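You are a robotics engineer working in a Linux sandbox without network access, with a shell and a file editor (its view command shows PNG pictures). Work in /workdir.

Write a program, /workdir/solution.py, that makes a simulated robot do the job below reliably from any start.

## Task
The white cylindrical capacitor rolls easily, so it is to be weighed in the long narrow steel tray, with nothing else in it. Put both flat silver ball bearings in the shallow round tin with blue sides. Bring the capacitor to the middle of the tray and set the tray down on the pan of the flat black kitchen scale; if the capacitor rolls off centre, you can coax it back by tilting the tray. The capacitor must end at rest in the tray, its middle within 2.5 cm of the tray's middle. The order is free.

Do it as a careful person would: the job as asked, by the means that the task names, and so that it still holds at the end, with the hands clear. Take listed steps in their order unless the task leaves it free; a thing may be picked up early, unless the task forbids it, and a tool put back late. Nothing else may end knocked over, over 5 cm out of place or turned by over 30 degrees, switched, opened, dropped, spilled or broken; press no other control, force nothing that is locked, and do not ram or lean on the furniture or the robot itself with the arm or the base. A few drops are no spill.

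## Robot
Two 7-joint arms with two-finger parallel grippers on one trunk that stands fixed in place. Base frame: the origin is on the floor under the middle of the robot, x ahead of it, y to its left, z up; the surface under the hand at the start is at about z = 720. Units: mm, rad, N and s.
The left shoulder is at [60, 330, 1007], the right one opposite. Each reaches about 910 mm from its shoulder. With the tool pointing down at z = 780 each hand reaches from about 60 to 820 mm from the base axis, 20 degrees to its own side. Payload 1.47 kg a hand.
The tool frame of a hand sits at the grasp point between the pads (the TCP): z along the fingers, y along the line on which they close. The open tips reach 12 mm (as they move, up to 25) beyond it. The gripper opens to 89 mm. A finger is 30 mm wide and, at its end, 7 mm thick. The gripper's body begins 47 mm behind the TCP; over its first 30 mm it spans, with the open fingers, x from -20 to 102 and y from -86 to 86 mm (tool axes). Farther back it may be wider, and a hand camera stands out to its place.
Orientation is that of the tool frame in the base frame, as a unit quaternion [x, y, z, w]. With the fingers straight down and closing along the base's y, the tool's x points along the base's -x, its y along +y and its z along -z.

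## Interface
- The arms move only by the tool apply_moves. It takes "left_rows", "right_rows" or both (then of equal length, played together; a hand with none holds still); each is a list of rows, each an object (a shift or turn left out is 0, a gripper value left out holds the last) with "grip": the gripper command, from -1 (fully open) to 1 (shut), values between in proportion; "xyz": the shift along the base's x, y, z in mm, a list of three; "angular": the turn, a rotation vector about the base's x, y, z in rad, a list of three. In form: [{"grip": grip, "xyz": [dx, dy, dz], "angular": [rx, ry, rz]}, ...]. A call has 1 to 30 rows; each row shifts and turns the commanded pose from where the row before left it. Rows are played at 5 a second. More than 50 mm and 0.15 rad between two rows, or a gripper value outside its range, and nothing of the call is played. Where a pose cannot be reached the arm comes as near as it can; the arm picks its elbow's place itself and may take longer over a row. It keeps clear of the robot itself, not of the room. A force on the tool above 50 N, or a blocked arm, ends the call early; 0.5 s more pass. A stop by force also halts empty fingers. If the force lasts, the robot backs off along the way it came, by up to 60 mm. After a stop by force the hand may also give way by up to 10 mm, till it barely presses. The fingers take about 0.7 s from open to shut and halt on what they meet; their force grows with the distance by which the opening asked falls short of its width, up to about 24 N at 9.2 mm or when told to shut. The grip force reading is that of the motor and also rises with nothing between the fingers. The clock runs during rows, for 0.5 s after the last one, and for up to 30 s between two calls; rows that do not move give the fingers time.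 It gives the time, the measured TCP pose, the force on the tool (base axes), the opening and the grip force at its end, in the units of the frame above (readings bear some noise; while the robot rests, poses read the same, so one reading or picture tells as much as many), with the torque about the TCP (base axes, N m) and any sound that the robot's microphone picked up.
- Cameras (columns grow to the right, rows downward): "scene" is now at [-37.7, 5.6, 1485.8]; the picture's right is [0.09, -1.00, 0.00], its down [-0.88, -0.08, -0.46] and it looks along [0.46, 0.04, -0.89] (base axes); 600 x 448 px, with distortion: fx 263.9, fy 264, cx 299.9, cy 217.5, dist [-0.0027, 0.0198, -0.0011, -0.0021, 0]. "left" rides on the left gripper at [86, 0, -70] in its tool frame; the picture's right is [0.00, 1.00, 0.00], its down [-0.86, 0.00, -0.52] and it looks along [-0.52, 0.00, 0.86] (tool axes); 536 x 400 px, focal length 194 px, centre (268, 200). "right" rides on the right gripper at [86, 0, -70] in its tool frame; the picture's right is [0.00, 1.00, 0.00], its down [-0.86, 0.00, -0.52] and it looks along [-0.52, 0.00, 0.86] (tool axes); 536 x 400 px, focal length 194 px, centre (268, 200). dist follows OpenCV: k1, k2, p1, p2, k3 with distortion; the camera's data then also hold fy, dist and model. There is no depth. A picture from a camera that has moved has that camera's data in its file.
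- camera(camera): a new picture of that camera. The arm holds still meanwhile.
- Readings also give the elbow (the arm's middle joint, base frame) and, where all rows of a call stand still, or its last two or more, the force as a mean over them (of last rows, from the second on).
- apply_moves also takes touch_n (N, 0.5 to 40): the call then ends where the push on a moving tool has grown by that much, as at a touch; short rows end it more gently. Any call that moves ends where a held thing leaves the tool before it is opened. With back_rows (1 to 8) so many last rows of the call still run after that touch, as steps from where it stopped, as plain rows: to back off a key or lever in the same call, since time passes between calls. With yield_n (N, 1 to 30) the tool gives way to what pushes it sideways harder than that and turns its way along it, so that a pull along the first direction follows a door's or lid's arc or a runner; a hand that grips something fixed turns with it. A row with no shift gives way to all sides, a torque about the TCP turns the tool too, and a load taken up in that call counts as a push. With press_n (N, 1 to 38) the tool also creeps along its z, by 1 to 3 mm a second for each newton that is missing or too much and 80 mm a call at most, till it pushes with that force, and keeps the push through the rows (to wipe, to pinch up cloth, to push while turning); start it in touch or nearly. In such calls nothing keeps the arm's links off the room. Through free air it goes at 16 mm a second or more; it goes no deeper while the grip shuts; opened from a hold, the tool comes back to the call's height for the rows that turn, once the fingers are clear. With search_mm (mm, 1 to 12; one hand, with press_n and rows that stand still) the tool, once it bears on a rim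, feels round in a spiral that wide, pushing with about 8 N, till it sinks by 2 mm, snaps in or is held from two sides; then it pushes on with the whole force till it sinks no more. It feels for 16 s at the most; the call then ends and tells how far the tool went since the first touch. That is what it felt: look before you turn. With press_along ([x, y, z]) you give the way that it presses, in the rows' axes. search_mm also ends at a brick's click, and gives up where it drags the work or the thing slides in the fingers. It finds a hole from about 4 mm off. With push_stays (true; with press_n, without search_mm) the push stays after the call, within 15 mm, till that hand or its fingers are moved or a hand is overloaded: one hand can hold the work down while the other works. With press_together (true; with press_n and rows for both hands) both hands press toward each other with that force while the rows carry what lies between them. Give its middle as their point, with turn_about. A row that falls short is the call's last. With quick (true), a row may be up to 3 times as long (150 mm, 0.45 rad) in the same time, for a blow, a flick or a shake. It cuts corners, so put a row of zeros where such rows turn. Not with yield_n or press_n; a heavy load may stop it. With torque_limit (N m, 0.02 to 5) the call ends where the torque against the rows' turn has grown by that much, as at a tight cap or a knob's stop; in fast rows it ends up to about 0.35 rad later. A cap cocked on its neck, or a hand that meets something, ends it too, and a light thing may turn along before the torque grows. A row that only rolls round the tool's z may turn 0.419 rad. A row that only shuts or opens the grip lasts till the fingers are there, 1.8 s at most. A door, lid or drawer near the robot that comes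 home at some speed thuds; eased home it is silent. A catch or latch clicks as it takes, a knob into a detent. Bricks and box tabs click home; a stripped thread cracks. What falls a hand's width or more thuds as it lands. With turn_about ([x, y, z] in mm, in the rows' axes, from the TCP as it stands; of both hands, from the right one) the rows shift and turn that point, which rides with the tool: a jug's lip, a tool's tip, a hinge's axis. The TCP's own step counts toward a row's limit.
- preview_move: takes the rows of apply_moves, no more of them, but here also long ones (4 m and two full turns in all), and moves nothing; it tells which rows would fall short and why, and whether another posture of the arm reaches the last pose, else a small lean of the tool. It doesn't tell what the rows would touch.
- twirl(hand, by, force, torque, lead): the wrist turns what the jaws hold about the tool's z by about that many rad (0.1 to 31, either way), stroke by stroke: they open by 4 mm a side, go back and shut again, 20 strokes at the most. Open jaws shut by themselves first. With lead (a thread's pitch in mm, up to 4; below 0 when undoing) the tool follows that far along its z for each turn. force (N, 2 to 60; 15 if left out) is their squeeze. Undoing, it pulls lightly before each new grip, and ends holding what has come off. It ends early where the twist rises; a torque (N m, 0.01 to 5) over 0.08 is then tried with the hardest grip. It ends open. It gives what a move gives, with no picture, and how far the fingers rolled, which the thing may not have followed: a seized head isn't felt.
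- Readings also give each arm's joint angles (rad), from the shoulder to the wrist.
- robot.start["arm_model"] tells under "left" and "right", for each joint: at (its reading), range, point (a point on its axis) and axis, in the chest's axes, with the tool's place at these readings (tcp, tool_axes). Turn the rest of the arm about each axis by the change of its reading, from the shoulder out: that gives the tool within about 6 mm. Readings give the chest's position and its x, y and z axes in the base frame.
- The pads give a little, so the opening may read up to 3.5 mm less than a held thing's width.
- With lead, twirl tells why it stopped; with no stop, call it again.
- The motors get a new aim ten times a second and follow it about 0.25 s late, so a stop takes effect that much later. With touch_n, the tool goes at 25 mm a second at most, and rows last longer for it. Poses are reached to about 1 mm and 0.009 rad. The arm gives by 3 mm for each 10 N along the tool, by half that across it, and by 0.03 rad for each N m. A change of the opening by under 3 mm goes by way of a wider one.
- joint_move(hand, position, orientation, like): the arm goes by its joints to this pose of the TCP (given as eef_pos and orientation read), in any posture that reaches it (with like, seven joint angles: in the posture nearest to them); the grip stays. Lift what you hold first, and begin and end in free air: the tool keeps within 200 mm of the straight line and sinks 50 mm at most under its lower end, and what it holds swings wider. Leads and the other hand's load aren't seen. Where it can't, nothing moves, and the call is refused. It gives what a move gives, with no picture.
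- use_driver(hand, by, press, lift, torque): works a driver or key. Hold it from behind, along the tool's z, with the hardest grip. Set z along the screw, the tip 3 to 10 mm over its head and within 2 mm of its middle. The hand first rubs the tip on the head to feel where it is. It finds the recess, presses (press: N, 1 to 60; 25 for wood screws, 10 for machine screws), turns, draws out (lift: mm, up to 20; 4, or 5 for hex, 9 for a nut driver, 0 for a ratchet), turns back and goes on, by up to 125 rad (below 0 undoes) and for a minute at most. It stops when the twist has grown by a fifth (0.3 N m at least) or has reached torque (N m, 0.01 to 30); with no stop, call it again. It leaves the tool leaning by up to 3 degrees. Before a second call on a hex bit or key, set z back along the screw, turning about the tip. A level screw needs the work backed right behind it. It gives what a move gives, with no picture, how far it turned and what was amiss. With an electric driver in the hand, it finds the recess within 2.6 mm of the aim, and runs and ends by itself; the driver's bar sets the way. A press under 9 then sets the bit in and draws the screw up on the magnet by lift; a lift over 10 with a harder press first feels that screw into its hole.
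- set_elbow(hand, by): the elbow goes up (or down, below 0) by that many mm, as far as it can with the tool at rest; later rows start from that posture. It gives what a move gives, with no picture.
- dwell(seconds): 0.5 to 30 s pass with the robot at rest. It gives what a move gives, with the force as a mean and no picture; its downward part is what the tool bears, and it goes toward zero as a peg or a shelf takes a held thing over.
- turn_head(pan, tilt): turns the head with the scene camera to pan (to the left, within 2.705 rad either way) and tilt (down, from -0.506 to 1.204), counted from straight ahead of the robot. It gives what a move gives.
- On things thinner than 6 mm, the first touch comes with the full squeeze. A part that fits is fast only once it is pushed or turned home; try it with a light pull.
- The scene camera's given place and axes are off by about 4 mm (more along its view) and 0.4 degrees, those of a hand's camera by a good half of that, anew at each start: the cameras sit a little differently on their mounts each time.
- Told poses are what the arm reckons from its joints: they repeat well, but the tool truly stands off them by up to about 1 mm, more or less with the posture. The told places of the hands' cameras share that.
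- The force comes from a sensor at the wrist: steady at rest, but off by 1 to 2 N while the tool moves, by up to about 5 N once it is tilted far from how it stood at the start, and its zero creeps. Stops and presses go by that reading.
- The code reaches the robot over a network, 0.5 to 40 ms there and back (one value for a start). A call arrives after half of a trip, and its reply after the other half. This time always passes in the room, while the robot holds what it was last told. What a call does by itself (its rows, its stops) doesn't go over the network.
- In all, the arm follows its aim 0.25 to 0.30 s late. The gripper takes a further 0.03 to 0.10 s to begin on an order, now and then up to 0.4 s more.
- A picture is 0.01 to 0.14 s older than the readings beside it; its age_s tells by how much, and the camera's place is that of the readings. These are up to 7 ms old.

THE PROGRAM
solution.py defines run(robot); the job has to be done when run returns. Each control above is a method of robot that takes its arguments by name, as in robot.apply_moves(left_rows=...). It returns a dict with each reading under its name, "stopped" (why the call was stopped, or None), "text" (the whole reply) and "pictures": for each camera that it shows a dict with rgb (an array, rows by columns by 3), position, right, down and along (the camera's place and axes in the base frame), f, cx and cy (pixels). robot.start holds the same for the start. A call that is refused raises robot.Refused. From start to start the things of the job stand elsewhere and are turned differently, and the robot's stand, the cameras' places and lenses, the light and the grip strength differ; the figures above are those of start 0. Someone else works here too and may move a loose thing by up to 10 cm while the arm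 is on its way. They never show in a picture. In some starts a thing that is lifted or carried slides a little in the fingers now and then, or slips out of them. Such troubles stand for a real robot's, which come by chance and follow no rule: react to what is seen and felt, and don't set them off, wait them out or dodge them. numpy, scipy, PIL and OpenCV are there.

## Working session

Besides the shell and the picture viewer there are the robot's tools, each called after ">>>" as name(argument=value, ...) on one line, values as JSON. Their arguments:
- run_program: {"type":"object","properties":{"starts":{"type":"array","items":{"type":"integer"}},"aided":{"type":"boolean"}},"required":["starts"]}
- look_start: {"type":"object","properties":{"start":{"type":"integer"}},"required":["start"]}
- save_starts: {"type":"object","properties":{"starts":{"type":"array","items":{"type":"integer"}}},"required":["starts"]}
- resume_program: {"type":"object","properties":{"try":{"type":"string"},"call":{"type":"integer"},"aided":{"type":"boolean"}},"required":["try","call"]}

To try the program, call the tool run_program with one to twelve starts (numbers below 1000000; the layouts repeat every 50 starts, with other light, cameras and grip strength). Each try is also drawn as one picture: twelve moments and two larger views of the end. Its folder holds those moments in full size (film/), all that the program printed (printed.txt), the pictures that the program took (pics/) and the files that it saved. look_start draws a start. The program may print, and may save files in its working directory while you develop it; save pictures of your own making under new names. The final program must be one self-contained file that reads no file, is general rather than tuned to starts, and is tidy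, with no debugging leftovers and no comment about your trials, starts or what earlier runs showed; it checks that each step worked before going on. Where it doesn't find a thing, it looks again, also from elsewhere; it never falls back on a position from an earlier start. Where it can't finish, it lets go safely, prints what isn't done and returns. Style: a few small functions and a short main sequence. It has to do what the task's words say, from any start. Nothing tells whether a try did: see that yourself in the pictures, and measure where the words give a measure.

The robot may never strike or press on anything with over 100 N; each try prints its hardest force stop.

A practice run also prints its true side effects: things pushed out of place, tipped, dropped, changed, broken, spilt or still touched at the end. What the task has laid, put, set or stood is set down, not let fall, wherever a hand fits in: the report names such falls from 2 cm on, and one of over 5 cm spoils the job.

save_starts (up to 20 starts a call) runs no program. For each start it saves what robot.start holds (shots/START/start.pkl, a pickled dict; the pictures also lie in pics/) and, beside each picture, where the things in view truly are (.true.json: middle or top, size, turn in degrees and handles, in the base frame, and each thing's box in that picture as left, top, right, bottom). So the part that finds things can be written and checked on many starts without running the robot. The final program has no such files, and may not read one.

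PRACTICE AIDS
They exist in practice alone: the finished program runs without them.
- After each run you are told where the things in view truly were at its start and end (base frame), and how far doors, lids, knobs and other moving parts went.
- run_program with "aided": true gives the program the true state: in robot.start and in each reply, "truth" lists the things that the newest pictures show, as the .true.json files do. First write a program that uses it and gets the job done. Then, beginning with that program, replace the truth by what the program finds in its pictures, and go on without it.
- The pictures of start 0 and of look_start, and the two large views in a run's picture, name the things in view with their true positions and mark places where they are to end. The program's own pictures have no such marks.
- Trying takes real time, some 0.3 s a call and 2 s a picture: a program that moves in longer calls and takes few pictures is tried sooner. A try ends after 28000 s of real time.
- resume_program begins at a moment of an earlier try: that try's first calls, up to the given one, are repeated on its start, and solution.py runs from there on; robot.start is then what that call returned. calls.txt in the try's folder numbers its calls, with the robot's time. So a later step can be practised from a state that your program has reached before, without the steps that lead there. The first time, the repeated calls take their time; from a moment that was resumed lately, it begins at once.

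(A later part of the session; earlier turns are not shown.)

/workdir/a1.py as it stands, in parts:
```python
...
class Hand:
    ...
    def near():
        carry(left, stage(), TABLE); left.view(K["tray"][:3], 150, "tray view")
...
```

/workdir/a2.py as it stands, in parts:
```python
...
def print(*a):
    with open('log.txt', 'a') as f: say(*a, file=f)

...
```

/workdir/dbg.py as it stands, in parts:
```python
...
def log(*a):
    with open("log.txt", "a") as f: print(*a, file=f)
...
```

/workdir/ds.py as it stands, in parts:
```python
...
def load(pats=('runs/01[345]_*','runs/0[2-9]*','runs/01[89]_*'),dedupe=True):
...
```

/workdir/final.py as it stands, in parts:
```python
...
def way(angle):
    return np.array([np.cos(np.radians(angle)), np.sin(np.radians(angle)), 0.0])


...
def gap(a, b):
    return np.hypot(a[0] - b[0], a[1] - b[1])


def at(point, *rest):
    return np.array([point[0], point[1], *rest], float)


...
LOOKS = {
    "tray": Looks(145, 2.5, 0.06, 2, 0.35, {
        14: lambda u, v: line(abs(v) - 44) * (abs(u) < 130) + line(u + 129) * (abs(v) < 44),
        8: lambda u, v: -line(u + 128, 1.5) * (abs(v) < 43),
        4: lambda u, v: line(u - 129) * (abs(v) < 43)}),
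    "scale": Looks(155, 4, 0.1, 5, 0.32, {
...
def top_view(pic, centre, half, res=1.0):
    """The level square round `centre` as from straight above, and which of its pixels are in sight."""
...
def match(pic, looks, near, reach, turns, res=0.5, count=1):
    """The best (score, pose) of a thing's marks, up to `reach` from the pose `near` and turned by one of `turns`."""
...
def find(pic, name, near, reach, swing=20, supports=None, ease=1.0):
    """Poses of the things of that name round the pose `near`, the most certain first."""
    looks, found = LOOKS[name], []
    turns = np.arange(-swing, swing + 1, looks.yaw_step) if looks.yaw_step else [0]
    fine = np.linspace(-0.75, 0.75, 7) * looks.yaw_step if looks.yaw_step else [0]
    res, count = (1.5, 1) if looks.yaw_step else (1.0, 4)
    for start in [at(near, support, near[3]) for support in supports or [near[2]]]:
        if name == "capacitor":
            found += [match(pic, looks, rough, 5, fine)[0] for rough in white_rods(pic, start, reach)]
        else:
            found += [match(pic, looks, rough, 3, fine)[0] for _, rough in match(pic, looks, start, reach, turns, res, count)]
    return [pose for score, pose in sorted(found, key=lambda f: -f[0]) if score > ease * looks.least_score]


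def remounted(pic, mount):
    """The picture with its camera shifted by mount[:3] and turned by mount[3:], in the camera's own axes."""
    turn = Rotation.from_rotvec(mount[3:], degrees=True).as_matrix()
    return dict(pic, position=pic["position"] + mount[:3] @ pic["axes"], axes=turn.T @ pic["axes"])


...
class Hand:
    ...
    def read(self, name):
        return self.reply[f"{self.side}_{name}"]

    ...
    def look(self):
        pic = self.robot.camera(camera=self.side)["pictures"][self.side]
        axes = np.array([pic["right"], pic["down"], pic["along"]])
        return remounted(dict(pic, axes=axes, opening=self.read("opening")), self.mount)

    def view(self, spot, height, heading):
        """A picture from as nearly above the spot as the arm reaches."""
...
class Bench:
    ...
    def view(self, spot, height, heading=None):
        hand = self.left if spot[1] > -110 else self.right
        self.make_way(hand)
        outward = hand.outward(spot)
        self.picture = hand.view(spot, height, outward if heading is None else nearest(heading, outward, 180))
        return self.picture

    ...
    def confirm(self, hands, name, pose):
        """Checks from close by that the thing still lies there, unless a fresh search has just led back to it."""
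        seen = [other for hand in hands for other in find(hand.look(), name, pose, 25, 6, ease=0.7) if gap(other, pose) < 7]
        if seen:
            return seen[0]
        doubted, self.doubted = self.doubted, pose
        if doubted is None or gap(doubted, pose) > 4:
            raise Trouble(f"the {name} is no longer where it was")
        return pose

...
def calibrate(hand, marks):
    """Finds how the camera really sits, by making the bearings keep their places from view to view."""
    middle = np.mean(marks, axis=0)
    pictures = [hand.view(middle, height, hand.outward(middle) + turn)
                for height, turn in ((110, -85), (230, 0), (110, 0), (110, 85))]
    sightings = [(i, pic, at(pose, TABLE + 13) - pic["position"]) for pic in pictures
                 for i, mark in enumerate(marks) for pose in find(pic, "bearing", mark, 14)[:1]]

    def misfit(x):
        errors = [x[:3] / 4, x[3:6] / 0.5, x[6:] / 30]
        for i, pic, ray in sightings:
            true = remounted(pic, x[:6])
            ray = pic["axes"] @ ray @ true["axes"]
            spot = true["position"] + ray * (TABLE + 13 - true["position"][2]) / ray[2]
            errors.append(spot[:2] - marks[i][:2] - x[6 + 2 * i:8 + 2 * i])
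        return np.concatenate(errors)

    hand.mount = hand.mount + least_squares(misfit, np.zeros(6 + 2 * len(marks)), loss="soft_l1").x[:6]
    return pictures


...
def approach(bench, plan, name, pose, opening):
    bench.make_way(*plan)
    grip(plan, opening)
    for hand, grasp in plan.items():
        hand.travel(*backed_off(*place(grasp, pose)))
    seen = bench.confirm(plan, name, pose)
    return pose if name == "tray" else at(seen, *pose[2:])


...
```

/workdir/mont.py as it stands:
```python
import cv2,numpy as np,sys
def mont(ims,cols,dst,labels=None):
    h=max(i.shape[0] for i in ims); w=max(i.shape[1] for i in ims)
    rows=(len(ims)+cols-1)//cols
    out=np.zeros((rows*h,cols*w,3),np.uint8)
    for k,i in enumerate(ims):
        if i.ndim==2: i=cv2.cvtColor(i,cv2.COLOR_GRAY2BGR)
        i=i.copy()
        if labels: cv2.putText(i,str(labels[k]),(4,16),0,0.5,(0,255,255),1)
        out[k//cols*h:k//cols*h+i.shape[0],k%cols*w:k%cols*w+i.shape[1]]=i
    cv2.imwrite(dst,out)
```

```bash
cd /workdir && cat > e11.py <<'E'
import pickle,glob,numpy as np
import final as F
for d in sorted(glob.glob('runs/024_*'))+sorted(glob.glob('runs/021_*')):
    S=pickle.load(open(d+'/shots.pkl','rb'))
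    L=open(d+'/log.txt').read().split('\n')
    for i,s in enumerate(S):
        if s['tag']!='confirm tin': continue
        # last tin search pose
        pose=None
        for l in L:
            if 'search tin' in l:
                n=int(l.split('#')[1].split('+')[0])
                if n<i: pose=np.array(eval(l[l.index('['):l.index(']')+1]),float)
        pic=F.remounted(dict(s,axes=np.array([s['right'],s['down'],s['along']])),s['mount'])
        out=[]
        for dz in (-6,-4,-2,0,2,4,6):
            sc,p=F.match(pic,F.LOOKS['tin'],pose+dz*F.LIFT,7,[0])[0]
            out.append(f"{sc:.2f}")
        print(d[5:],i,s['cam'],round(pic['position'][2]-742),' '.join(out))
E
python3 e11.py
```

```text
024_start107 21 left 108 0.28 0.21 0.30 0.57 0.60 0.38 0.25
024_start107 27 right 108 0.30 0.26 0.19 0.36 0.58 0.48 0.10
024_start109 19 left 123 0.34 0.45 0.66 0.75 0.62 0.26 0.15
024_start109 25 left 140 0.24 0.37 0.65 0.80 0.74 0.46 0.19
024_start110 21 left 107 0.26 0.52 0.59 0.33 0.18 0.19 0.18
024_start110 27 right 106 0.39 0.56 0.50 0.14 0.17 0.17 0.15
024_start110 36 right 106 0.39 0.56 0.50 0.16 0.16 0.16 0.15
024_start111 21 left 123 0.22 0.33 0.60 0.67 0.45 0.21 0.20
024_start111 27 right 121 0.20 0.38 0.65 0.72 0.52 0.17 0.16
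024_start114 21 left 132 0.35 0.49 0.66 0.71 0.55 0.25 0.16
024_start114 27 right 138 0.24 0.43 0.66 0.73 0.57 0.26 0.22
024_start115 20 left 133 0.66 0.66 0.48 0.20 0.19 0.24 0.25
024_start115 25 left 142 0.62 0.63 0.48 0.23 0.19 0.22 0.22
024_start115 35 left 106 0.36 0.53 0.45 0.17 0.18 0.18 0.19
024_start117 21 left 112 0.35 0.61 0.75 0.59 0.21 0.21 0.21
024_start117 27 left 123 0.38 0.57 0.70 0.61 0.29 0.14 0.16
024_start118 21 left 119 0.32 0.34 0.52 0.61 0.49 0.22 0.25
024_start118 27 left 122 0.29 0.36 0.44 0.54 0.44 0.16 0.18
021_start50 21 left 111 0.32 0.51 0.68 0.61 0.23 0.20 0.21
021_start50 27 left 123 0.36 0.51 0.64 0.58 0.29 0.20 0.21
021_start53 21 left 137 0.20 0.30 0.52 0.70 0.65 0.39 0.17
021_start53 27 left 143 0.13 0.14 0.42 0.69 0.72 0.52 0.25
021_start63 20 left 139 0.43 0.61 0.74 0.76 0.60 0.27 0.15
021_start63 36 right 106 0.27 0.28 0.41 0.57 0.50 0.15 0.19
021_start66 21 left 133 0.29 0.37 0.54 0.64 0.53 0.24 0.18
021_start66 27 left 126 0.20 0.32 0.51 0.62 0.50 0.21 0.21
021_start69 22 left 118 0.34 0.34 0.29 0.36 0.55 0.63 0.45
021_start69 28 left 130 0.30 0.26 0.28 0.35 0.48 0.59 0.48
021_start76 20 left 134 0.29 0.47 0.64 0.72 0.59 0.27 0.15
021_start76 26 right 138 0.22 0.41 0.65 0.76 0.62 0.30 0.18
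```

```bash
cd /workdir && cat > e12.py <<'E'
import json,glob
for d in sorted(glob.glob('shots/*'),key=lambda x:int(x.split('/')[1])):
    T={}
    for f in glob.glob(d+'/**/*.true.json',recursive=True):
        j=json.load(open(f))
        j=j if isinstance(j,list) else j.get('things',j)
        for t in j:
            T.setdefault(t['name'],set()).add(tuple(t.get('size') or []))
    print(d,{k:v for k,v in T.items() if any(w in k for w in ('tin','tray','capac','bearing','scale'))})
E
python3 e12.py | cut -c1-330
```

```text
shots/0 {'ball bearing': {(35.0, 35.0, 11.0)}, 'shallow liner tin': {(82.0, 80.0, 22.0)}, 'new fan capacitor': {(52.0, 25.0, 25.0)}, 'steel iron tray': {(260.0, 90.0, 14.0), (250.0, 82.0)}, 'kitchen scale pan': {(146.0, 140.0)}, 'open varnish tin': {(74.0, 72.0, 85.0)}}
shots/1 {'ball bearing': {(35.0, 35.0, 11.0)}, 'shallow liner tin': {(82.0, 80.0, 22.0)}, 'new fan capacitor': {(52.0, 25.0, 25.0)}, 'steel iron tray': {(260.0, 90.0, 14.0), (250.0, 82.0)}, 'kitchen scale pan': {(146.0, 140.0)}, 'open varnish tin': {(74.0, 72.0, 85.0)}, 'kitchen scale': {(170.0, 220.0, 18.0)}}
shots/2 {'ball bearing': {(35.0, 35.0, 11.0)}, 'shallow liner tin': {(82.0, 80.0, 22.0)}, 'new fan capacitor': {(52.0, 25.0, 25.0)}, 'steel iron tray': {(260.0, 90.0, 14.0), (250.0, 82.0)}, 'kitchen scale pan': {(146.0, 140.0)}, 'open varnish tin': {(74.0, 72.0, 85.0)}}
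shots/3 {'ball bearing': {(35.0, 35.0, 11.0)}, 'shallow liner tin': {(82.0, 80.0, 22.0)}, 'new fan capacitor': {(52.0, 25.0, 25.0)}, 'steel iron tray': {(260.0, 90.0, 14.0), (250.0, 82.0)}, 'kitchen scale pan': {(146.0, 140.0)}, 'open varnish tin': {(74.0, 72.0, 85.0)}}
shots/4 {'ball bearing': {(35.0, 35.0, 11.0)}, 'shallow liner tin': {(82.0, 80.0, 22.0)}, 'new fan capacitor': {(52.0, 25.0, 25.0)}, 'steel iron tray': {(260.0, 90.0, 14.0), (250.0, 82.0)}, 'kitchen scale pan': {(146.0, 140.0)}, 'open varnish tin': {(74.0, 72.0, 85.0)}, 'kitchen scale': {(170.0, 220.0, 18.0)}}
shots/5 {'ball bearing': {(35.0, 35.0, 11.0)}, 'shallow liner tin': {(82.0, 80.0, 22.0)}, 'new fan capacitor': {(52.0, 25.0, 25.0)}, 'steel iron tray': {(260.0, 90.0, 14.0), (250.0, 82.0)}, 'kitchen scale pan': {(146.0, 140.0)}, 'open varnish tin': {(74.0, 72.0, 85.0)}, 'kitchen scale': {(170.0, 220.0, 18.0)}, 'kitchen scale tar
shots/6 {'ball bearing': {(35.0, 35.0, 11.0)}, 'shallow liner tin': {(82.0, 80.0, 22.0)}, 'new fan capacitor': {(52.0, 25.0, 25.0)}, 'steel iron tray': {(260.0, 90.0, 14.0), (250.0, 82.0)}, 'kitchen scale pan': {(146.0, 140.0)}}
shots/7 {'ball bearing': {(35.0, 35.0, 11.0)}, 'shallow liner tin': {(82.0, 80.0, 22.0)}, 'new fan capacitor': {(52.0, 25.0, 25.0)}, 'steel iron tray': {(260.0, 90.0, 14.0), (250.0, 82.0)}, 'kitchen scale pan': {(146.0, 140.0)}, 'open varnish tin': {(74.0, 72.0, 85.0)}}
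shots/8 {'ball bearing': {(35.0, 35.0, 11.0)}, 'shallow liner tin': {(82.0, 80.0, 22.0)}, 'new fan capacitor': {(52.0, 25.0, 25.0)}, 'steel iron tray': {(260.0, 90.0, 14.0), (250.0, 82.0)}, 'kitchen scale pan': {(146.0, 140.0)}}
shots/9 {'ball bearing': {(35.0, 35.0, 11.0)}, 'shallow liner tin': {(82.0, 80.0, 22.0)}, 'new fan capacitor': {(52.0, 25.0, 25.0)}, 'steel iron tray': {(260.0, 90.0, 14.0), (250.0, 82.0)}, 'kitchen scale pan': {(146.0, 140.0)}, 'open varnish tin': {(74.0, 72.0, 85.0)}, 'kitchen scale': {(170.0, 220.0, 18.0)}}
shots/10 {'ball bearing': {(35.0, 35.0, 11.0)}, 'shallow liner tin': {(82.0, 80.0, 22.0)}, 'new fan capacitor': {(52.0, 25.0, 25.0)}, 'steel iron tray': {(260.0, 90.0, 14.0), (250.0, 82.0)}, 'kitchen scale pan': {(146.0, 140.0)}}
shots/11 {'ball bearing': {(35.0, 35.0, 11.0)}, 'shallow liner tin': {(82.0, 80.0, 22.0)}, 'new fan capacitor': {(52.0, 25.0, 25.0)}, 'steel iron tray': {(260.0, 90.0, 14.0), (250.0, 82.0)}, 'kitchen scale pan': {(146.0, 140.0)}}
shots/12 {'ball bearing': {(35.0, 35.0, 11.0)}, 'shallow liner tin': {(82.0, 80.0, 22.0)}, 'new fan capacitor': {(52.0, 25.0, 25.0)}, 'steel iron tray': {(260.0, 90.0, 14.0), (250.0, 82.0)}, 'kitchen scale pan': {(146.0, 140.0)}, 'open varnish tin': {(74.0, 72.0, 85.0)}}
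shots/13 {'ball bearing': {(35.0, 35.0, 11.0)}, 'shallow liner tin': {(82.0, 80.0, 22.0)}, 'new fan capacitor': {(52.0, 25.0, 25.0)}, 'steel iron tray': {(260.0, 90.0, 14.0), (250.0, 82.0)}, 'kitchen scale pan': {(146.0, 140.0)}}
shots/14 {'ball bearing': {(35.0, 35.0, 11.0)}, 'shallow liner tin': {(82.0, 80.0, 22.0)}, 'new fan capacitor': {(52.0, 25.0, 25.0)}, 'steel iron tray': {(260.0, 90.0, 14.0), (250.0, 82.0)}, 'kitchen scale pan': {(146.0, 140.0)}, 'open varnish tin': {(74.0, 72.0, 85.0)}}
shots/15 {'ball bearing': {(35.0, 35.0, 11.0)}, 'shallow liner tin': {(82.0, 80.0, 22.0)}, 'new fan capacitor': {(52.0, 25.0, 25.0)}, 'steel iron tray': {(260.0, 90.0, 14.0), (250.0, 82.0)}, 'kitchen scale pan': {(146.0, 140.0)}, 'open varnish tin': {(74.0, 72.0, 85.0)}}
shots/16 {'ball bearing': {(35.0, 35.0, 11.0)}, 'shallow liner tin': {(82.0, 80.0, 22.0)}, 'new fan capacitor': {(52.0, 25.0, 25.0)}, 'steel iron tray': {(260.0, 90.0, 14.0), (250.0, 82.0)}, 'kitchen scale pan': {(146.0, 140.0)}, 'open varnish tin': {(74.0, 72.0, 85.0)}}
shots/17 {'ball bearing': {(35.0, 35.0, 11.0)}, 'shallow liner tin': {(82.0, 80.0, 22.0)}, 'new fan capacitor': {(52.0, 25.0, 25.0)}, 'steel iron tray': {(260.0, 90.0, 14.0), (250.0, 82.0)}, 'kitchen scale pan': {(146.0, 140.0)}, 'open varnish tin': {(74.0, 72.0, 85.0)}, 'kitchen scale': {(170.0, 220.0, 18.0)}, 'kitchen scale ta
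shots/18 {'ball bearing': {(35.0, 35.0, 11.0)}, 'shallow liner tin': {(82.0, 80.0, 22.0)}, 'new fan capacitor': {(52.0, 25.0, 25.0)}, 'steel iron tray': {(260.0, 90.0, 14.0), (250.0, 82.0)}, 'kitchen scale pan': {(146.0, 140.0)}, 'open varnish tin': {(74.0, 72.0, 85.0)}}
shots/19 {'ball bearing': {(35.0, 35.0, 11.0)}, 'shallow liner tin': {(82.0, 80.0, 22.0)}, 'new fan capacitor': {(52.0, 25.0, 25.0)}, 'steel iron tray': {(260.0, 90.0, 14.0), (250.0, 82.0)}, 'kitchen scale pan': {(146.0, 140.0)}, 'open varnish tin': {(74.0, 72.0, 85.0)}}
shots/20 {'ball bearing': {(35.0, 35.0, 11.0)}, 'shallow liner tin': {(82.0, 80.0, 22.0)}, 'new fan capacitor': {(52.0, 25.0, 25.0)}, 'steel iron tray': {(260.0, 90.0, 14.0), (250.0, 82.0)}, 'kitchen scale pan': {(146.0, 140.0)}, 'open varnish tin': {(74.0, 72.0, 85.0)}}
shots/21 {'ball bearing': {(35.0, 35.0, 11.0)}, 'shallow liner tin': {(82.0, 80.0, 22.0)}, 'new fan capacitor': {(52.0, 25.0, 25.0)}, 'steel iron tray': {(260.0, 90.0, 14.0), (250.0, 82.0)}, 'kitchen scale pan': {(146.0, 140.0)}, 'open varnish tin': {(74.0, 72.0, 85.0)}}
shots/22 {'ball bearing': {(35.0, 35.0, 11.0)}, 'shallow liner tin': {(82.0, 80.0, 22.0)}, 'new fan capacitor': {(52.0, 25.0, 25.0)}, 'steel iron tray': {(260.0, 90.0, 14.0), (250.0, 82.0)}, 'kitchen scale pan': {(146.0, 140.0)}, 'open varnish tin': {(74.0, 72.0, 85.0)}}
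shots/23 {'ball bearing': {(35.0, 35.0, 11.0)}, 'shallow liner tin': {(82.0, 80.0, 22.0)}, 'new fan capacitor': {(52.0, 25.0, 25.0)}, 'steel iron tray': {(260.0, 90.0, 14.0), (250.0, 82.0)}, 'kitchen scale pan': {(146.0, 140.0)}, 'open varnish tin': {(74.0, 72.0, 85.0)}, 'kitchen scale': {(170.0, 220.0, 18.0)}}
shots/24 {'ball bearing': {(35.0, 35.0, 11.0)}, 'shallow liner tin': {(82.0, 80.0, 22.0)}, 'new fan capacitor': {(52.0, 25.0, 25.0)}, 'steel iron tray': {(260.0, 90.0, 14.0), (250.0, 82.0)}, 'kitchen scale pan': {(146.0, 140.0)}, 'open varnish tin': {(74.0, 72.0, 85.0)}}
shots/25 {'ball bearing': {(35.0, 35.0, 11.0)}, 'shallow liner tin': {(82.0, 80.0, 22.0)}, 'new fan capacitor': {(52.0, 25.0, 25.0)}, 'steel iron tray': {(260.0, 90.0, 14.0), (250.0, 82.0)}, 'kitchen scale pan': {(146.0, 140.0)}}
shots/26 {'ball bearing': {(35.0, 35.0, 11.0)}, 'shallow liner tin': {(82.0, 80.0, 22.0)}, 'new fan capacitor': {(52.0, 25.0, 25.0)}, 'steel iron tray': {(260.0, 90.0, 14.0), (250.0, 82.0)}, 'kitchen scale pan': {(146.0, 140.0)}}
shots/27 {'ball bearing': {(35.0, 35.0, 11.0)}, 'shallow liner tin': {(82.0, 80.0, 22.0)}, 'new fan capacitor': {(52.0, 25.0, 25.0)}, 'steel iron tray': {(260.0, 90.0, 14.0), (250.0, 82.0)}, 'kitchen scale pan': {(146.0, 140.0)}, 'open varnish tin': {(74.0, 72.0, 85.0)}}
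shots/28 {'ball bearing': {(35.0, 35.0, 11.0)}, 'shallow liner tin': {(82.0, 80.0, 22.0)}, 'new fan capacitor': {(52.0, 25.0, 25.0)}, 'steel iron tray': {(260.0, 90.0, 14.0), (250.0, 82.0)}, 'kitchen scale pan': {(146.0, 140.0)}, 'open varnish tin': {(74.0, 72.0, 85.0)}}
shots/29 {'ball bearing': {(35.0, 35.0, 11.0)}, 'shallow liner tin': {(82.0, 80.0, 22.0)}, 'new fan capacitor': {(52.0, 25.0, 25.0)}, 'steel iron tray': {(260.0, 90.0, 14.0), (250.0, 82.0)}, 'kitchen scale pan': {(146.0, 140.0)}, 'open varnish tin': {(74.0, 72.0, 85.0)}}
```

```bash
cd /workdir && cat > e12.py <<'E'
import json,glob
for d in sorted(glob.glob('shots/*'),key=lambda x:int(x.split('/')[1])):
    T={}
    for f in glob.glob(d+'/**/*.true.json',recursive=True):
        j=json.load(open(f))
        j=j if isinstance(j,list) else j.get('things',j)
        for t in j:
            T.setdefault(t['name'],set()).add((t.get('centre') or t.get('top'))[2])
    print(d,[(k[-6:],v) for k,v in T.items() if any(w in k for w in ('liner','tray','capac','bearing','scale pan'))])
E
python3 e12.py | cut -c1-330 | head -32; ls runs/024_start110; grep -h "mount\|seize" runs/024_start11[05]/log.txt runs/021_start69/log.txt runs/024_start107/log.txt
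```

```text
shots/0 [('earing', {727.0}), ('er tin', {731.0}), ('acitor', {734.0}), ('n tray', {722.0, 727.0}), ('le pan', {738.0})]
shots/1 [('earing', {727.0}), ('er tin', {731.0}), ('acitor', {734.0}), ('n tray', {722.0, 727.0}), ('le pan', {738.0})]
shots/2 [('earing', {727.0}), ('er tin', {731.0}), ('acitor', {734.0}), ('n tray', {722.0, 727.0}), ('le pan', {738.0})]
shots/3 [('earing', {727.0}), ('er tin', {731.0}), ('acitor', {734.0}), ('n tray', {722.0, 727.0}), ('le pan', {738.0})]
shots/4 [('earing', {727.0}), ('er tin', {731.0}), ('acitor', {734.0}), ('n tray', {722.0, 727.0}), ('le pan', {738.0})]
shots/5 [('earing', {727.0}), ('er tin', {731.0}), ('acitor', {734.0}), ('n tray', {722.0, 727.0}), ('le pan', {738.0})]
shots/6 [('earing', {727.0}), ('er tin', {731.0}), ('acitor', {734.0}), ('n tray', {722.0, 727.0}), ('le pan', {738.0})]
shots/7 [('earing', {727.0}), ('er tin', {731.0}), ('acitor', {734.0}), ('n tray', {722.0, 727.0}), ('le pan', {738.0})]
shots/8 [('earing', {727.0}), ('er tin', {731.0}), ('acitor', {734.0}), ('n tray', {722.0, 727.0}), ('le pan', {738.0})]
shots/9 [('earing', {727.0}), ('er tin', {731.0}), ('acitor', {734.0}), ('n tray', {722.0, 727.0}), ('le pan', {738.0})]
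shots/10 [('earing', {727.0}), ('er tin', {731.0}), ('acitor', {734.0}), ('n tray', {722.0, 727.0}), ('le pan', {738.0})]
shots/11 [('earing', {727.0}), ('er tin', {731.0}), ('acitor', {734.0}), ('n tray', {722.0, 727.0}), ('le pan', {738.0})]
shots/12 [('earing', {727.0}), ('er tin', {731.0}), ('acitor', {734.0}), ('n tray', {722.0, 727.0}), ('le pan', {738.0})]
shots/13 [('earing', {727.0}), ('er tin', {731.0}), ('acitor', {734.0}), ('n tray', {722.0, 727.0}), ('le pan', {738.0})]
shots/14 [('earing', {727.0}), ('er tin', {731.0}), ('acitor', {734.0}), ('n tray', {722.0, 727.0}), ('le pan', {738.0})]
shots/15 [('earing', {727.0}), ('er tin', {731.0}), ('acitor', {734.0}), ('n tray', {722.0, 727.0}), ('le pan', {738.0})]
shots/16 [('earing', {727.0}), ('er tin', {731.0}), ('acitor', {734.0}), ('n tray', {722.0, 727.0}), ('le pan', {738.0})]
shots/17 [('earing', {727.0}), ('er tin', {731.0}), ('acitor', {734.0}), ('n tray', {722.0, 727.0}), ('le pan', {738.0})]
shots/18 [('earing', {727.0}), ('er tin', {731.0}), ('acitor', {734.0}), ('n tray', {722.0, 727.0}), ('le pan', {738.0})]
shots/19 [('earing', {727.0}), ('er tin', {731.0}), ('acitor', {734.0}), ('n tray', {722.0, 727.0}), ('le pan', {738.0})]
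shots/20 [('earing', {727.0}), ('er tin', {731.0}), ('acitor', {734.0}), ('n tray', {722.0, 727.0}), ('le pan', {738.0})]
shots/21 [('earing', {727.0}), ('er tin', {731.0}), ('acitor', {734.0}), ('n tray', {722.0, 727.0}), ('le pan', {738.0})]
shots/22 [('earing', {727.0}), ('er tin', {731.0}), ('acitor', {734.0}), ('n tray', {722.0, 727.0}), ('le pan', {738.0})]
shots/23 [('earing', {727.0}), ('er tin', {731.0}), ('acitor', {734.0}), ('n tray', {722.0, 727.0}), ('le pan', {738.0})]
shots/24 [('earing', {727.0}), ('er tin', {731.0}), ('acitor', {734.0}), ('n tray', {722.0, 727.0}), ('le pan', {738.0})]
shots/25 [('earing', {727.0}), ('er tin', {731.0}), ('acitor', {734.0}), ('n tray', {722.0, 727.0}), ('le pan', {738.0})]
shots/26 [('earing', {727.0}), ('er tin', {731.0}), ('acitor', {734.0}), ('n tray', {722.0, 727.0}), ('le pan', {738.0})]
shots/27 [('earing', {727.0}), ('er tin', {731.0}), ('acitor', {734.0}), ('n tray', {722.0, 727.0}), ('le pan', {738.0})]
shots/28 [('earing', {727.0}), ('er tin', {731.0}), ('acitor', {734.0}), ('n tray', {722.0, 727.0}), ('le pan', {738.0})]
shots/29 [('earing', {727.0}), ('er tin', {731.0}), ('acitor', {734.0}), ('n tray', {722.0, 727.0}), ('le pan', {738.0})]
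calls.txt
film
film.png
log.txt
pics
printed.txt
shots.pkl
solution.py
  mount right [-0.44  1.07  0.45  0.11  0.14 -0.03]
  mount left [ 1.43 -2.72 -0.97 -0.21  0.14  0.04]
  seize left [6,-4,3] [-30,0,0] cost 0 dz -1.1 w 34.8 f 27.7 q [0.4, 1.0, 0.1]
  seize right [6,3,3] [30,0,0] cost 0 dz -2.5 w 34.8 f 27.4 q [0.5, 1.1, 0.1]
  seize right [2,7,3] [75,0,0] cost 1 dz -4.1 w 34.3 f 27.7 q [0.8, 1.0, 0.2]
  mount right [ 3.34  1.88  1.76 -0.11  0.01  0.03]
  mount left [ 2.57 -1.04  1.05 -0.59 -0.18  0.06]
  seize left [5,-3,8] [-30,18,0] cost 19 dz -1.6 w 34.6 f 28.5 q [0.2, 1.2, 0.1]
  seize left [6,-2,10] [-15,27,-0] cost 27 dz -1.9 w 34.6 f 27.9 q [0.4, 1.3, -0.0]
  seize left [-2,-7,3] [-105,-0,0] cost 4 dz -3.6 w 34.6 f 27.8 q [0.4, 0.5, 0.1]
  mount right [-0.38  1.22 -2.31 -0.11  0.17 -0.03]
  mount left [ 1.22 -0.41 -0.47  0.06  0.24 -0.12]
  seize left [6,-3,5] [-30,6,-0] cost 6 dz -1.9 w 34.7 f 28.2 q [0.3, 1.1, 0.1]
  seize left [6,-3,5] [-30,9,0] cost 9 dz -12.0 w 34.7 f 27.4 q [0.4, 1.2, 0.1]
  seize left [-1,-0,4] [-89,3,-0] cost 7 dz -1.0 w 23.9 f 28.3 q [0.0, 1.0, 0.3]
  seize left [107,44,6] [-90,12,-0] cost 16 dz -0.1 w 1.9 f 24.4 q [-0.1, 0.9, 0.4]; right [-129,-1,4] [0,3,0] cost 4 dz 0.2 w 1.9 f 24.6 q [0.4, 1.1, -0.1]
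  mount right [-0.1   3.39  0.79 -0.1  -0.05 -0.01]
  mount left [ 1.03 -0.8  -0.51 -0.11  0.09  0.03]
  seize left [6,-4,3] [-30,-0,0] cost 0 dz -1.5 w 34.7 f 27.3 q [0.4, 1.2, 0.2]
  seize right [6,3,3] [30,-0,-0] cost 0 dz -1.2 w 34.7 f 27.9 q [0.4, 1.0, 0.0]
```

```bash
cd /workdir && cat > e13.py <<'E'
import pickle,glob,numpy as np,cv2
import final as F
from mont import *
ims=[];tags=[]
for d,i in (('024_start115',20),('024_start110',27),('024_start109',19),('021_start69',22),('024_start107',27),('021_start53',27)):
    d='runs/'+d
    S=pickle.load(open(d+'/shots.pkl','rb')); s=S[i]
    L=open(d+'/log.txt').read().split('\n')
    for l in L:
        if 'search tin' in l:
            n=int(l.split('#')[1].split('+')[0])
            if n<i: pose=np.array(eval(l[l.index('['):l.index(']')+1]),float)
    pic=F.remounted(dict(s,axes=np.array([s['right'],s['down'],s['along']])),s['mount'])
    rgb,seen=F.top_view(pic,F.at(pose,742),200,0.3)
    im=np.uint8(np.clip(rgb,0,255))[...,::-1].copy()
    for a in range(0,360,15):
        cv2.circle(im,(int(200+40.2/.3*np.cos(np.radians(a))),int(200+40.2/.3*np.sin(np.radians(a)))),1,(0,0,255),-1)
    ims.append(im);tags.append(d[5:]); print(d,s['f'],s['cx'],s['cy'],[k for k in s if k in('dist','fy','model')])
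mont(ims,3,'v/a.png',tags)
E
python3 e13.py
```

```text
runs/024_start115 194.3 268.0 200.0 []
runs/024_start110 194.3 268.0 200.0 []
runs/024_start109 194.3 268.0 200.0 []
runs/021_start69 194.3 268.0 200.0 []
runs/024_start107 194.3 268.0 200.0 []
runs/021_start53 194.3 268.0 200.0 []
```

View /workdir/v/a.png

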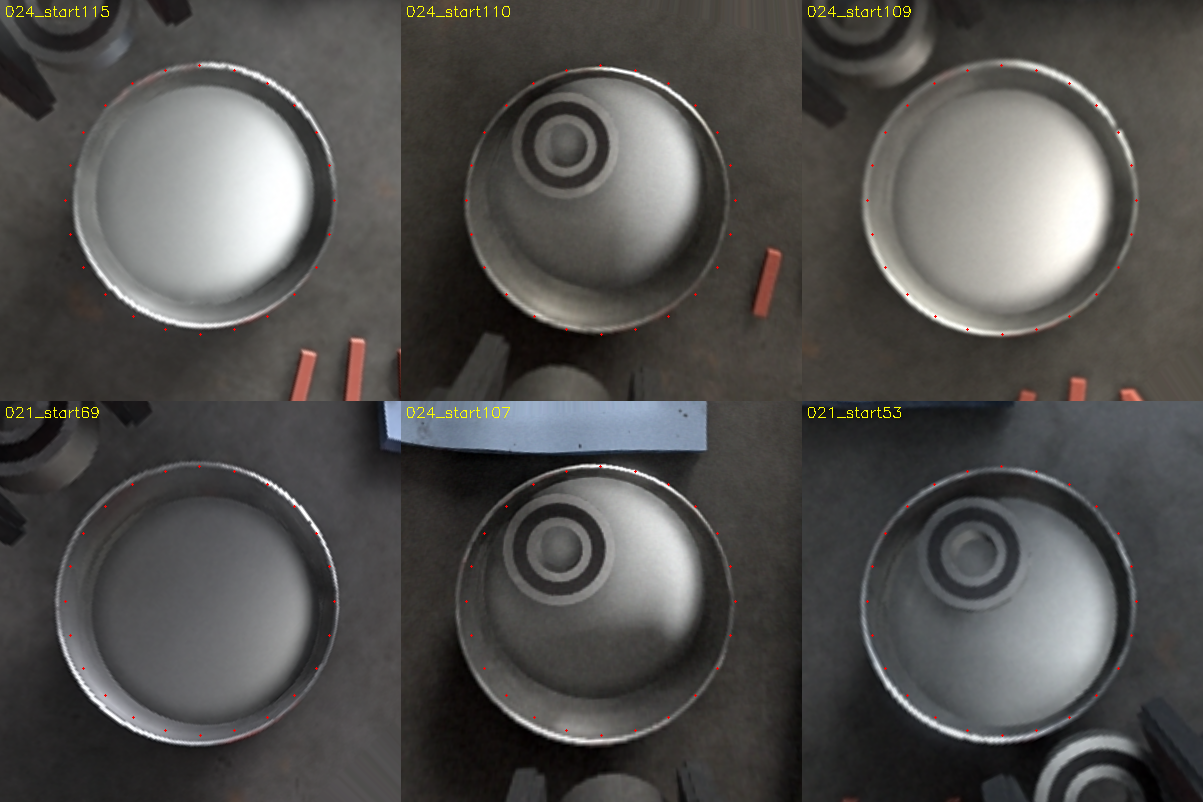

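```bash
cd /workdir && cat > e14.py <<'E'
import pickle,glob,numpy as np
import final as F
def best_r(pic,pose,name):
    out=[]
    for k in np.arange(0.92,1.081,0.005):
        L=F.LOOKS[name]
        marks={h:(lambda u,v,m=m:m(u/k,v/k)) for h,m in L.marks.items()}
        out.append((F.match(pic,L._replace(marks=marks,radius=L.radius*1.08),pose,7,[0] if name!='tray' else [-1,-.5,0,.5,1])[0][0],k))
    return max(out)
for d in sorted(glob.glob('runs/024_*'))+sorted(glob.glob('runs/021_*')):
    S=pickle.load(open(d+'/shots.pkl','rb'))
    L=open(d+'/log.txt').read().split('\n')
    res=[];cnt={}
    for l in L:
        w=l.split()
        if len(w)>3 and w[0] in('search','confirm') and w[1] in('tin','tray','bearing') and '[' in l:
            t=w[2][1:].split('+'); n=int(t[0])+(int(t[1])-1 if len(t)>1 else 0)
            key=w[0][0]+w[1]+S[n]['cam'][0]; cnt[key]=cnt.get(key,0)+1
            if cnt[key]>(2 if key[1:3]!='be' and w[0]=='search' else 1) or key[:3]=='ctr': continue
            pose=np.array(eval(l[l.index('['):l.index(']')+1]),float); s=S[n]
            pic=F.remounted(dict(s,axes=np.array([s['right'],s['down'],s['along']])),s['mount'])
            sc,k=best_r(pic,pose,w[1]); res.append(f"{key}@{pic['position'][2]-735:.0f}:{k:.3f}")
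    print(d[9:],' '.join(sorted(res,key=lambda r:r[1:4])))
E
python3 e14.py
```

```text
start107 sbearingl@347:0.990 cbearingl@159:0.995 cbearingr@159:1.005 stinr@347:1.010 stinl@248:1.010 stinl@249:1.010 ctinl@115:1.010 ctinr@115:1.025 strayl@349:1.010 strayl@249:1.005
start109 sbearingl@348:1.015 cbearingl@175:0.995 stinl@346:1.005 stinl@246:1.010 ctinl@130:1.000 strayl@346:1.005 strayl@246:1.005
start110 sbearingl@348:0.980 cbearingl@158:0.980 cbearingr@158:0.975 stinl@349:1.000 stinl@249:0.995 ctinl@114:0.975 strayl@349:0.995 strayl@249:0.990
start111 sbearingl@348:0.990 cbearingl@173:0.990 cbearingr@173:0.985 stinl@349:1.000 stinl@249:1.000 ctinl@130:0.995 ctinr@128:0.995 strayl@349:1.000 strayl@250:1.000
start114 sbearingl@348:1.000 cbearingl@179:0.995 cbearingr@184:0.985 stinl@346:1.005 stinl@246:1.005 ctinl@139:0.995 ctinr@145:0.995 strayl@345:1.005 strayl@247:1.000
start115 sbearingl@348:0.985 cbearingl@181:0.980 stinl@348:0.995 stinl@247:0.985 strayl@347:0.985 strayl@247:0.980
start117 sbearingl@347:0.990 cbearingl@165:0.985 stinl@348:0.920 stinl@249:0.995 ctinl@119:0.980 strayl@349:1.000 strayl@248:0.995
start118 sbearingl@348:0.990 cbearingl@171:0.995 stinl@350:1.005 stinl@250:1.005 ctinl@126:1.000 strayl@351:1.005 strayl@251:1.005
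start50 sbearingl@348:0.990 cbearingl@165:0.985 stinl@348:1.005 stinl@248:1.000 ctinl@118:0.990 strayl@349:0.990 strayl@249:0.995 strayr@248:1.005 strayr@247:1.005
start53 sbearingl@348:1.000 cbearingl@182:0.995 stinr@346:0.995 stinl@248:1.010 stinl@247:1.015 ctinl@144:1.005 strayl@349:1.005 strayl@247:1.010 strayr@247:1.000 strayr@247:1.000
start63 sbearingl@348:0.995 cbearingl@187:0.990 cbearingr@158:0.995 stinr@345:0.995 stinl@251:1.010 stinl@251:1.005 ctinl@146:0.995 ctinr@113:1.005 strayl@350:1.005 strayl@249:1.005 strayr@246:1.005 strayr@246:1.005
start66 sbearingl@347:0.995 cbearingl@181:0.990 stinr@345:1.000 stinl@247:1.005 stinl@246:1.005 ctinl@140:1.000 strayl@348:1.005 strayl@247:1.000 strayr@246:1.005 strayr@245:1.005
start69 sbearingl@347:1.005 cbearingl@167:1.025 stinl@348:1.015 stinl@248:1.020 ctinl@125:1.030 strayl@349:1.015 strayl@248:1.020 strayr@250:1.005 strayr@249:1.000
start76 sbearingl@348:1.000 cbearingl@183:0.995 cbearingr@183:0.990 stinl@347:1.000 stinl@247:1.010 ctinl@141:1.000 ctinr@145:1.000 strayl@347:1.005 strayl@247:1.005 strayr@249:1.005 strayr@249:1.005
```

```bash
cd /workdir && python3 - <<'E'
s=open('final.py').read()
old=s[s.index("        seen = [other for hand in hands for other in find(hand.look()"):s.index("        doubted, self.doubted = self.doubted, pose")]
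new='''        seen = [other for hand in hands for other in find(hand.look(), name, pose, 25, 6, pose[2] + [0, -3, 3], 0.7)
                if gap(other, pose) < 7]
        if seen:
            return at(seen[0], *pose[2:])
'''
s=s.replace(old,new)
s=s.replace("for support in supports or [near[2]]]:","for support in ([near[2]] if supports is None else supports)]:")
s=s.replace('''    return pose if name == "tray" else at(seen, *pose[2:])''','''    return pose if name == "tray" else seen''')
s=s.replace('''    middle = np.mean(marks, axis=0)
    pictures = [hand.view(middle, height, hand.outward(middle) + turn)
                for height, turn in ((110, -85), (230, 0), (110, 0), (110, 85))]
''','''    middle = np.mean(marks, axis=0)[:3]
    outward = hand.outward(middle)
    pictures = [hand.view(middle + aside * way(outward + 90), height, outward + turn)
                for aside, height, turn in ((0, 110, -85), (-130, 110, 0), (0, 230, 0), (130, 110, 0), (0, 110, 85))]
''')
open('final.py','w').write(s)
E
cat final.py dbg.py > solution.py; python3 -c "import solution"
```

```text
(no output)
```

>>> run_program(starts=[110,115])

```text
start 110: the program ran to its end; ended at 387 s after 235 calls; force stops 0; side effects: none; picture: runs/025_start110/film.png
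truly, at the start (base frame, mm): ball bearing middle [667.0, 74.0, 727.0], turned 80.0 degrees; shallow liner tin middle [448.0, 155.0, 731.0], turned -73.0 degrees; ball bearing middle [657.0, 14.0, 727.0], turned 80.0 degrees; new fan capacitor middle [680.0, 194.0, 734.0], turned 80.0 degrees; steel iron tray top [671.0, 93.0, 722.0], turned 80.0 degrees; steel iron tray middle [671.0, 93.0, 727.0], turned 80.0 degrees; kitchen scale pan top [702.0, -220.0, 738.0], turned 90.0 degrees; steel varnish cup middle [535.0, -180.0, 751.0], turned 90.0 degrees; open varnish tin middle [535.0, -290.0, 763.0], turned 90.0 degrees; kitchen scale middle [720.0, -220.0, 729.0], turned 90.0 degrees; wiping rag middle [534.0, -27.0, 723.0], its own corners [[595.0, -90.0, 723.0], [584.0, 38.0, 723.0], [476.0, 35.0, 724.0], [487.0, -93.0, 723.0]], 100% lying open; fan rotor middle [320.0, 219.0, 743.0], turned 90.0 degrees; kitchen scale tare button middle [806.0, -165.0, 739.0], slid to -0.0 (shut 0.0, open 2.0); fibre slot wedge middle [527.0, 185.0, 721.0], turned 96.0 degrees; fibre slot wedge middle [546.0, 189.0, 721.0], turned 88.0 degrees; fibre slot wedge middle [565.0, 185.0, 721.0], turned 80.0 degrees
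truly, at the end (base frame, mm): ball bearing middle [440.0, 139.0, 729.0], turned 167.0 degrees; shallow liner tin middle [451.0, 155.0, 731.0], turned -72.0 degrees; ball bearing middle [463.0, 169.0, 729.0], turned -28.0 degrees; new fan capacitor middle [698.0, -219.0, 752.0], turned 90.0 degrees; steel iron tray top [700.0, -218.0, 740.0], turned 90.0 degrees; steel iron tray middle [700.0, -218.0, 745.0], turned 90.0 degrees; kitchen scale pan top [702.0, -220.0, 738.0], turned 90.0 degrees; open varnish tin middle [535.0, -290.0, 763.0], turned 90.0 degrees; insulation film square middle [545.0, 392.0, 720.0], its own corners [[558.0, 382.0, 720.0], [556.0, 405.0, 720.0], [532.0, 403.0, 720.0], [534.0, 380.0, 720.0]], 100% lying open; insulation film square middle [545.0, 356.0, 720.0], its own corners [[554.0, 342.0, 720.0], [559.0, 365.0, 720.0], [536.0, 370.0, 720.0], [531.0, 348.0, 720.0]], 100% lying open; insulation film square middle [507.0, 400.0, 720.0], its own corners [[523.0, 403.0, 720.0], [504.0, 417.0, 720.0], [491.0, 397.0, 720.0], [509.0, 384.0, 720.0]], 100% lying open; insulation film square middle [507.0, 364.0, 720.0], its own corners [[523.0, 363.0, 720.0], [509.0, 381.0, 720.0], [490.0, 366.0, 720.0], [504.0, 348.0, 720.0]], 100% lying open; insulation film square middle [545.0, 320.0, 720.0], its own corners [[550.0, 304.0, 720.0], [561.0, 324.0, 720.0], [540.0, 336.0, 720.0], [529.0, 316.0, 720.0]], 100% lying open; insulation film square middle [507.0, 328.0, 720.0], its own corners [[522.0, 322.0, 720.0], [514.0, 343.0, 720.0], [492.0, 335.0, 720.0], [500.0, 313.0, 720.0]], 100% lying open; bearing cup middle [615.0, 528.0, 728.0], turned 90.0 degrees; pressboard terminal plate middle [710.0, -420.0, 722.0], turned 90.0 degrees
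truly, parts that move: kitchen scale tare button slides from 0 (shut) to 2 (open) mm: -0 at the start, -0 to -0 on the way, -0 at the end
Done.

start 115: the program ran to its end; ended at 602 s after 358 calls; force stops 0; side effects: none; picture: runs/025_start115/film.png
truly, at the start (base frame, mm): ball bearing middle [801.0, 87.0, 727.0], turned 101.0 degrees; shallow liner tin middle [524.0, 121.0, 731.0], turned 106.0 degrees; ball bearing middle [812.0, 28.0, 727.0], turned 101.0 degrees; new fan capacitor middle [769.0, 204.0, 734.0], turned 101.0 degrees; steel iron tray top [797.0, 107.0, 722.0], turned 101.0 degrees; steel iron tray middle [797.0, 107.0, 727.0], turned 101.0 degrees; kitchen scale pan top [752.0, -220.0, 738.0], turned 90.0 degrees; insulation film square middle [557.0, 328.0, 720.0], its own corners [[572.0, 322.0, 720.0], [564.0, 343.0, 720.0], [542.0, 334.0, 720.0], [550.0, 313.0, 720.0]], 100% lying open; insulation film square middle [557.0, 364.0, 720.0], its own corners [[574.0, 362.0, 720.0], [559.0, 380.0, 720.0], [540.0, 366.0, 720.0], [555.0, 348.0, 720.0]], 100% lying open; fan rotor middle [370.0, 219.0, 743.0], turned 90.0 degrees; motor shell middle [370.0, -160.0, 734.0], turned 90.0 degrees; rewound round stator middle [370.0, -20.0, 738.0], turned 90.0 degrees; insulation film square middle [595.0, 320.0, 720.0], its own corners [[600.0, 304.0, 720.0], [611.0, 324.0, 720.0], [590.0, 336.0, 720.0], [579.0, 316.0, 720.0]], 100% lying open; insulation film square middle [557.0, 400.0, 720.0], its own corners [[573.0, 403.0, 720.0], [554.0, 416.0, 720.0], [541.0, 397.0, 720.0], [560.0, 384.0, 720.0]], 100% lying open; insulation film square middle [595.0, 356.0, 720.0], its own corners [[604.0, 342.0, 720.0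], [609.0, 365.0, 720.0], [586.0, 370.0, 720.0], [581.0, 348.0, 720.0]], 100% lying open; steel varnish cup middle [585.0, -180.0, 751.0], turned 90.0 degrees
truly, at the end (base frame, mm): ball bearing middle [514.0, 102.0, 729.0], turned 180.0 degrees; shallow liner tin middle [523.0, 118.0, 731.0], turned 107.0 degrees; ball bearing middle [533.0, 134.0, 729.0], turned 5.0 degrees; new fan capacitor middle [749.0, -246.0, 753.0], turned 108.0 degrees; steel iron tray top [755.0, -243.0, 740.0], turned 108.0 degrees; steel iron tray middle [755.0, -243.0, 745.0], turned 108.0 degrees; kitchen scale pan top [756.0, -243.0, 738.0], turned 97.0 degrees; open varnish tin middle [585.0, -290.0, 763.0], turned 90.0 degrees; insulation film square middle [595.0, 392.0, 720.0], its own corners [[608.0, 381.0, 720.0], [606.0, 404.0, 720.0], [582.0, 403.0, 720.0], [584.0, 380.0, 720.0]], 100% lying open; insulation film square middle [557.0, 400.0, 720.0], its own corners [[573.0, 403.0, 720.0], [554.0, 416.0, 720.0], [541.0, 397.0, 720.0], [560.0, 384.0, 720.0]], 100% lying open; insulation film square middle [595.0, 356.0, 720.0], its own corners [[604.0, 342.0, 720.0], [609.0, 365.0, 720.0], [586.0, 370.0, 720.0], [581.0, 348.0, 720.0]], 100% lying open; insulation film square middle [557.0, 364.0, 720.0], its own corners [[574.0, 362.0, 720.0], [559.0, 380.0, 720.0], [540.0, 366.0, 720.0], [555.0, 348.0, 720.0]], 100% lying open; insulation film square middle [557.0, 328.0, 720.0], its own corners [[572.0, 322.0, 720.0], [564.0, 343.0, 720.0], [542.0, 334.0, 720.0], [550.0, 313.0, 720.0]], 100% lying open; insulation film square middle [595.0, 320.0, 720.0], its own corners [[600.0, 304.0, 720.0], [611.0, 324.0, 720.0], [590.0, 336.0, 720.0], [579.0, 316.0, 720.0]], 100%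 lying open; bearing cup middle [665.0, 528.0, 728.0], turned 90.0 degrees; pressboard terminal plate middle [760.0, -420.0, 722.0], turned 90.0 degrees
truly, parts that move: kitchen scale tare button slides from 0 (shut) to 2 (open) mm: -0 at the start, -0 to -0 on the way, -0 at the end; vice jaw slides from 0 (shut) to 80 (open) mm: 0 at the start, 0 to 0 on the way, 0 at the end
tray_on_scale: stopped in row 16 (right hand): the held thing left the tool; the commanded pose is now the measured one
tray_on_scale: stopped in row 30 (right hand): the held thing left the tool; the commanded pose is now the measured one
Done.
```

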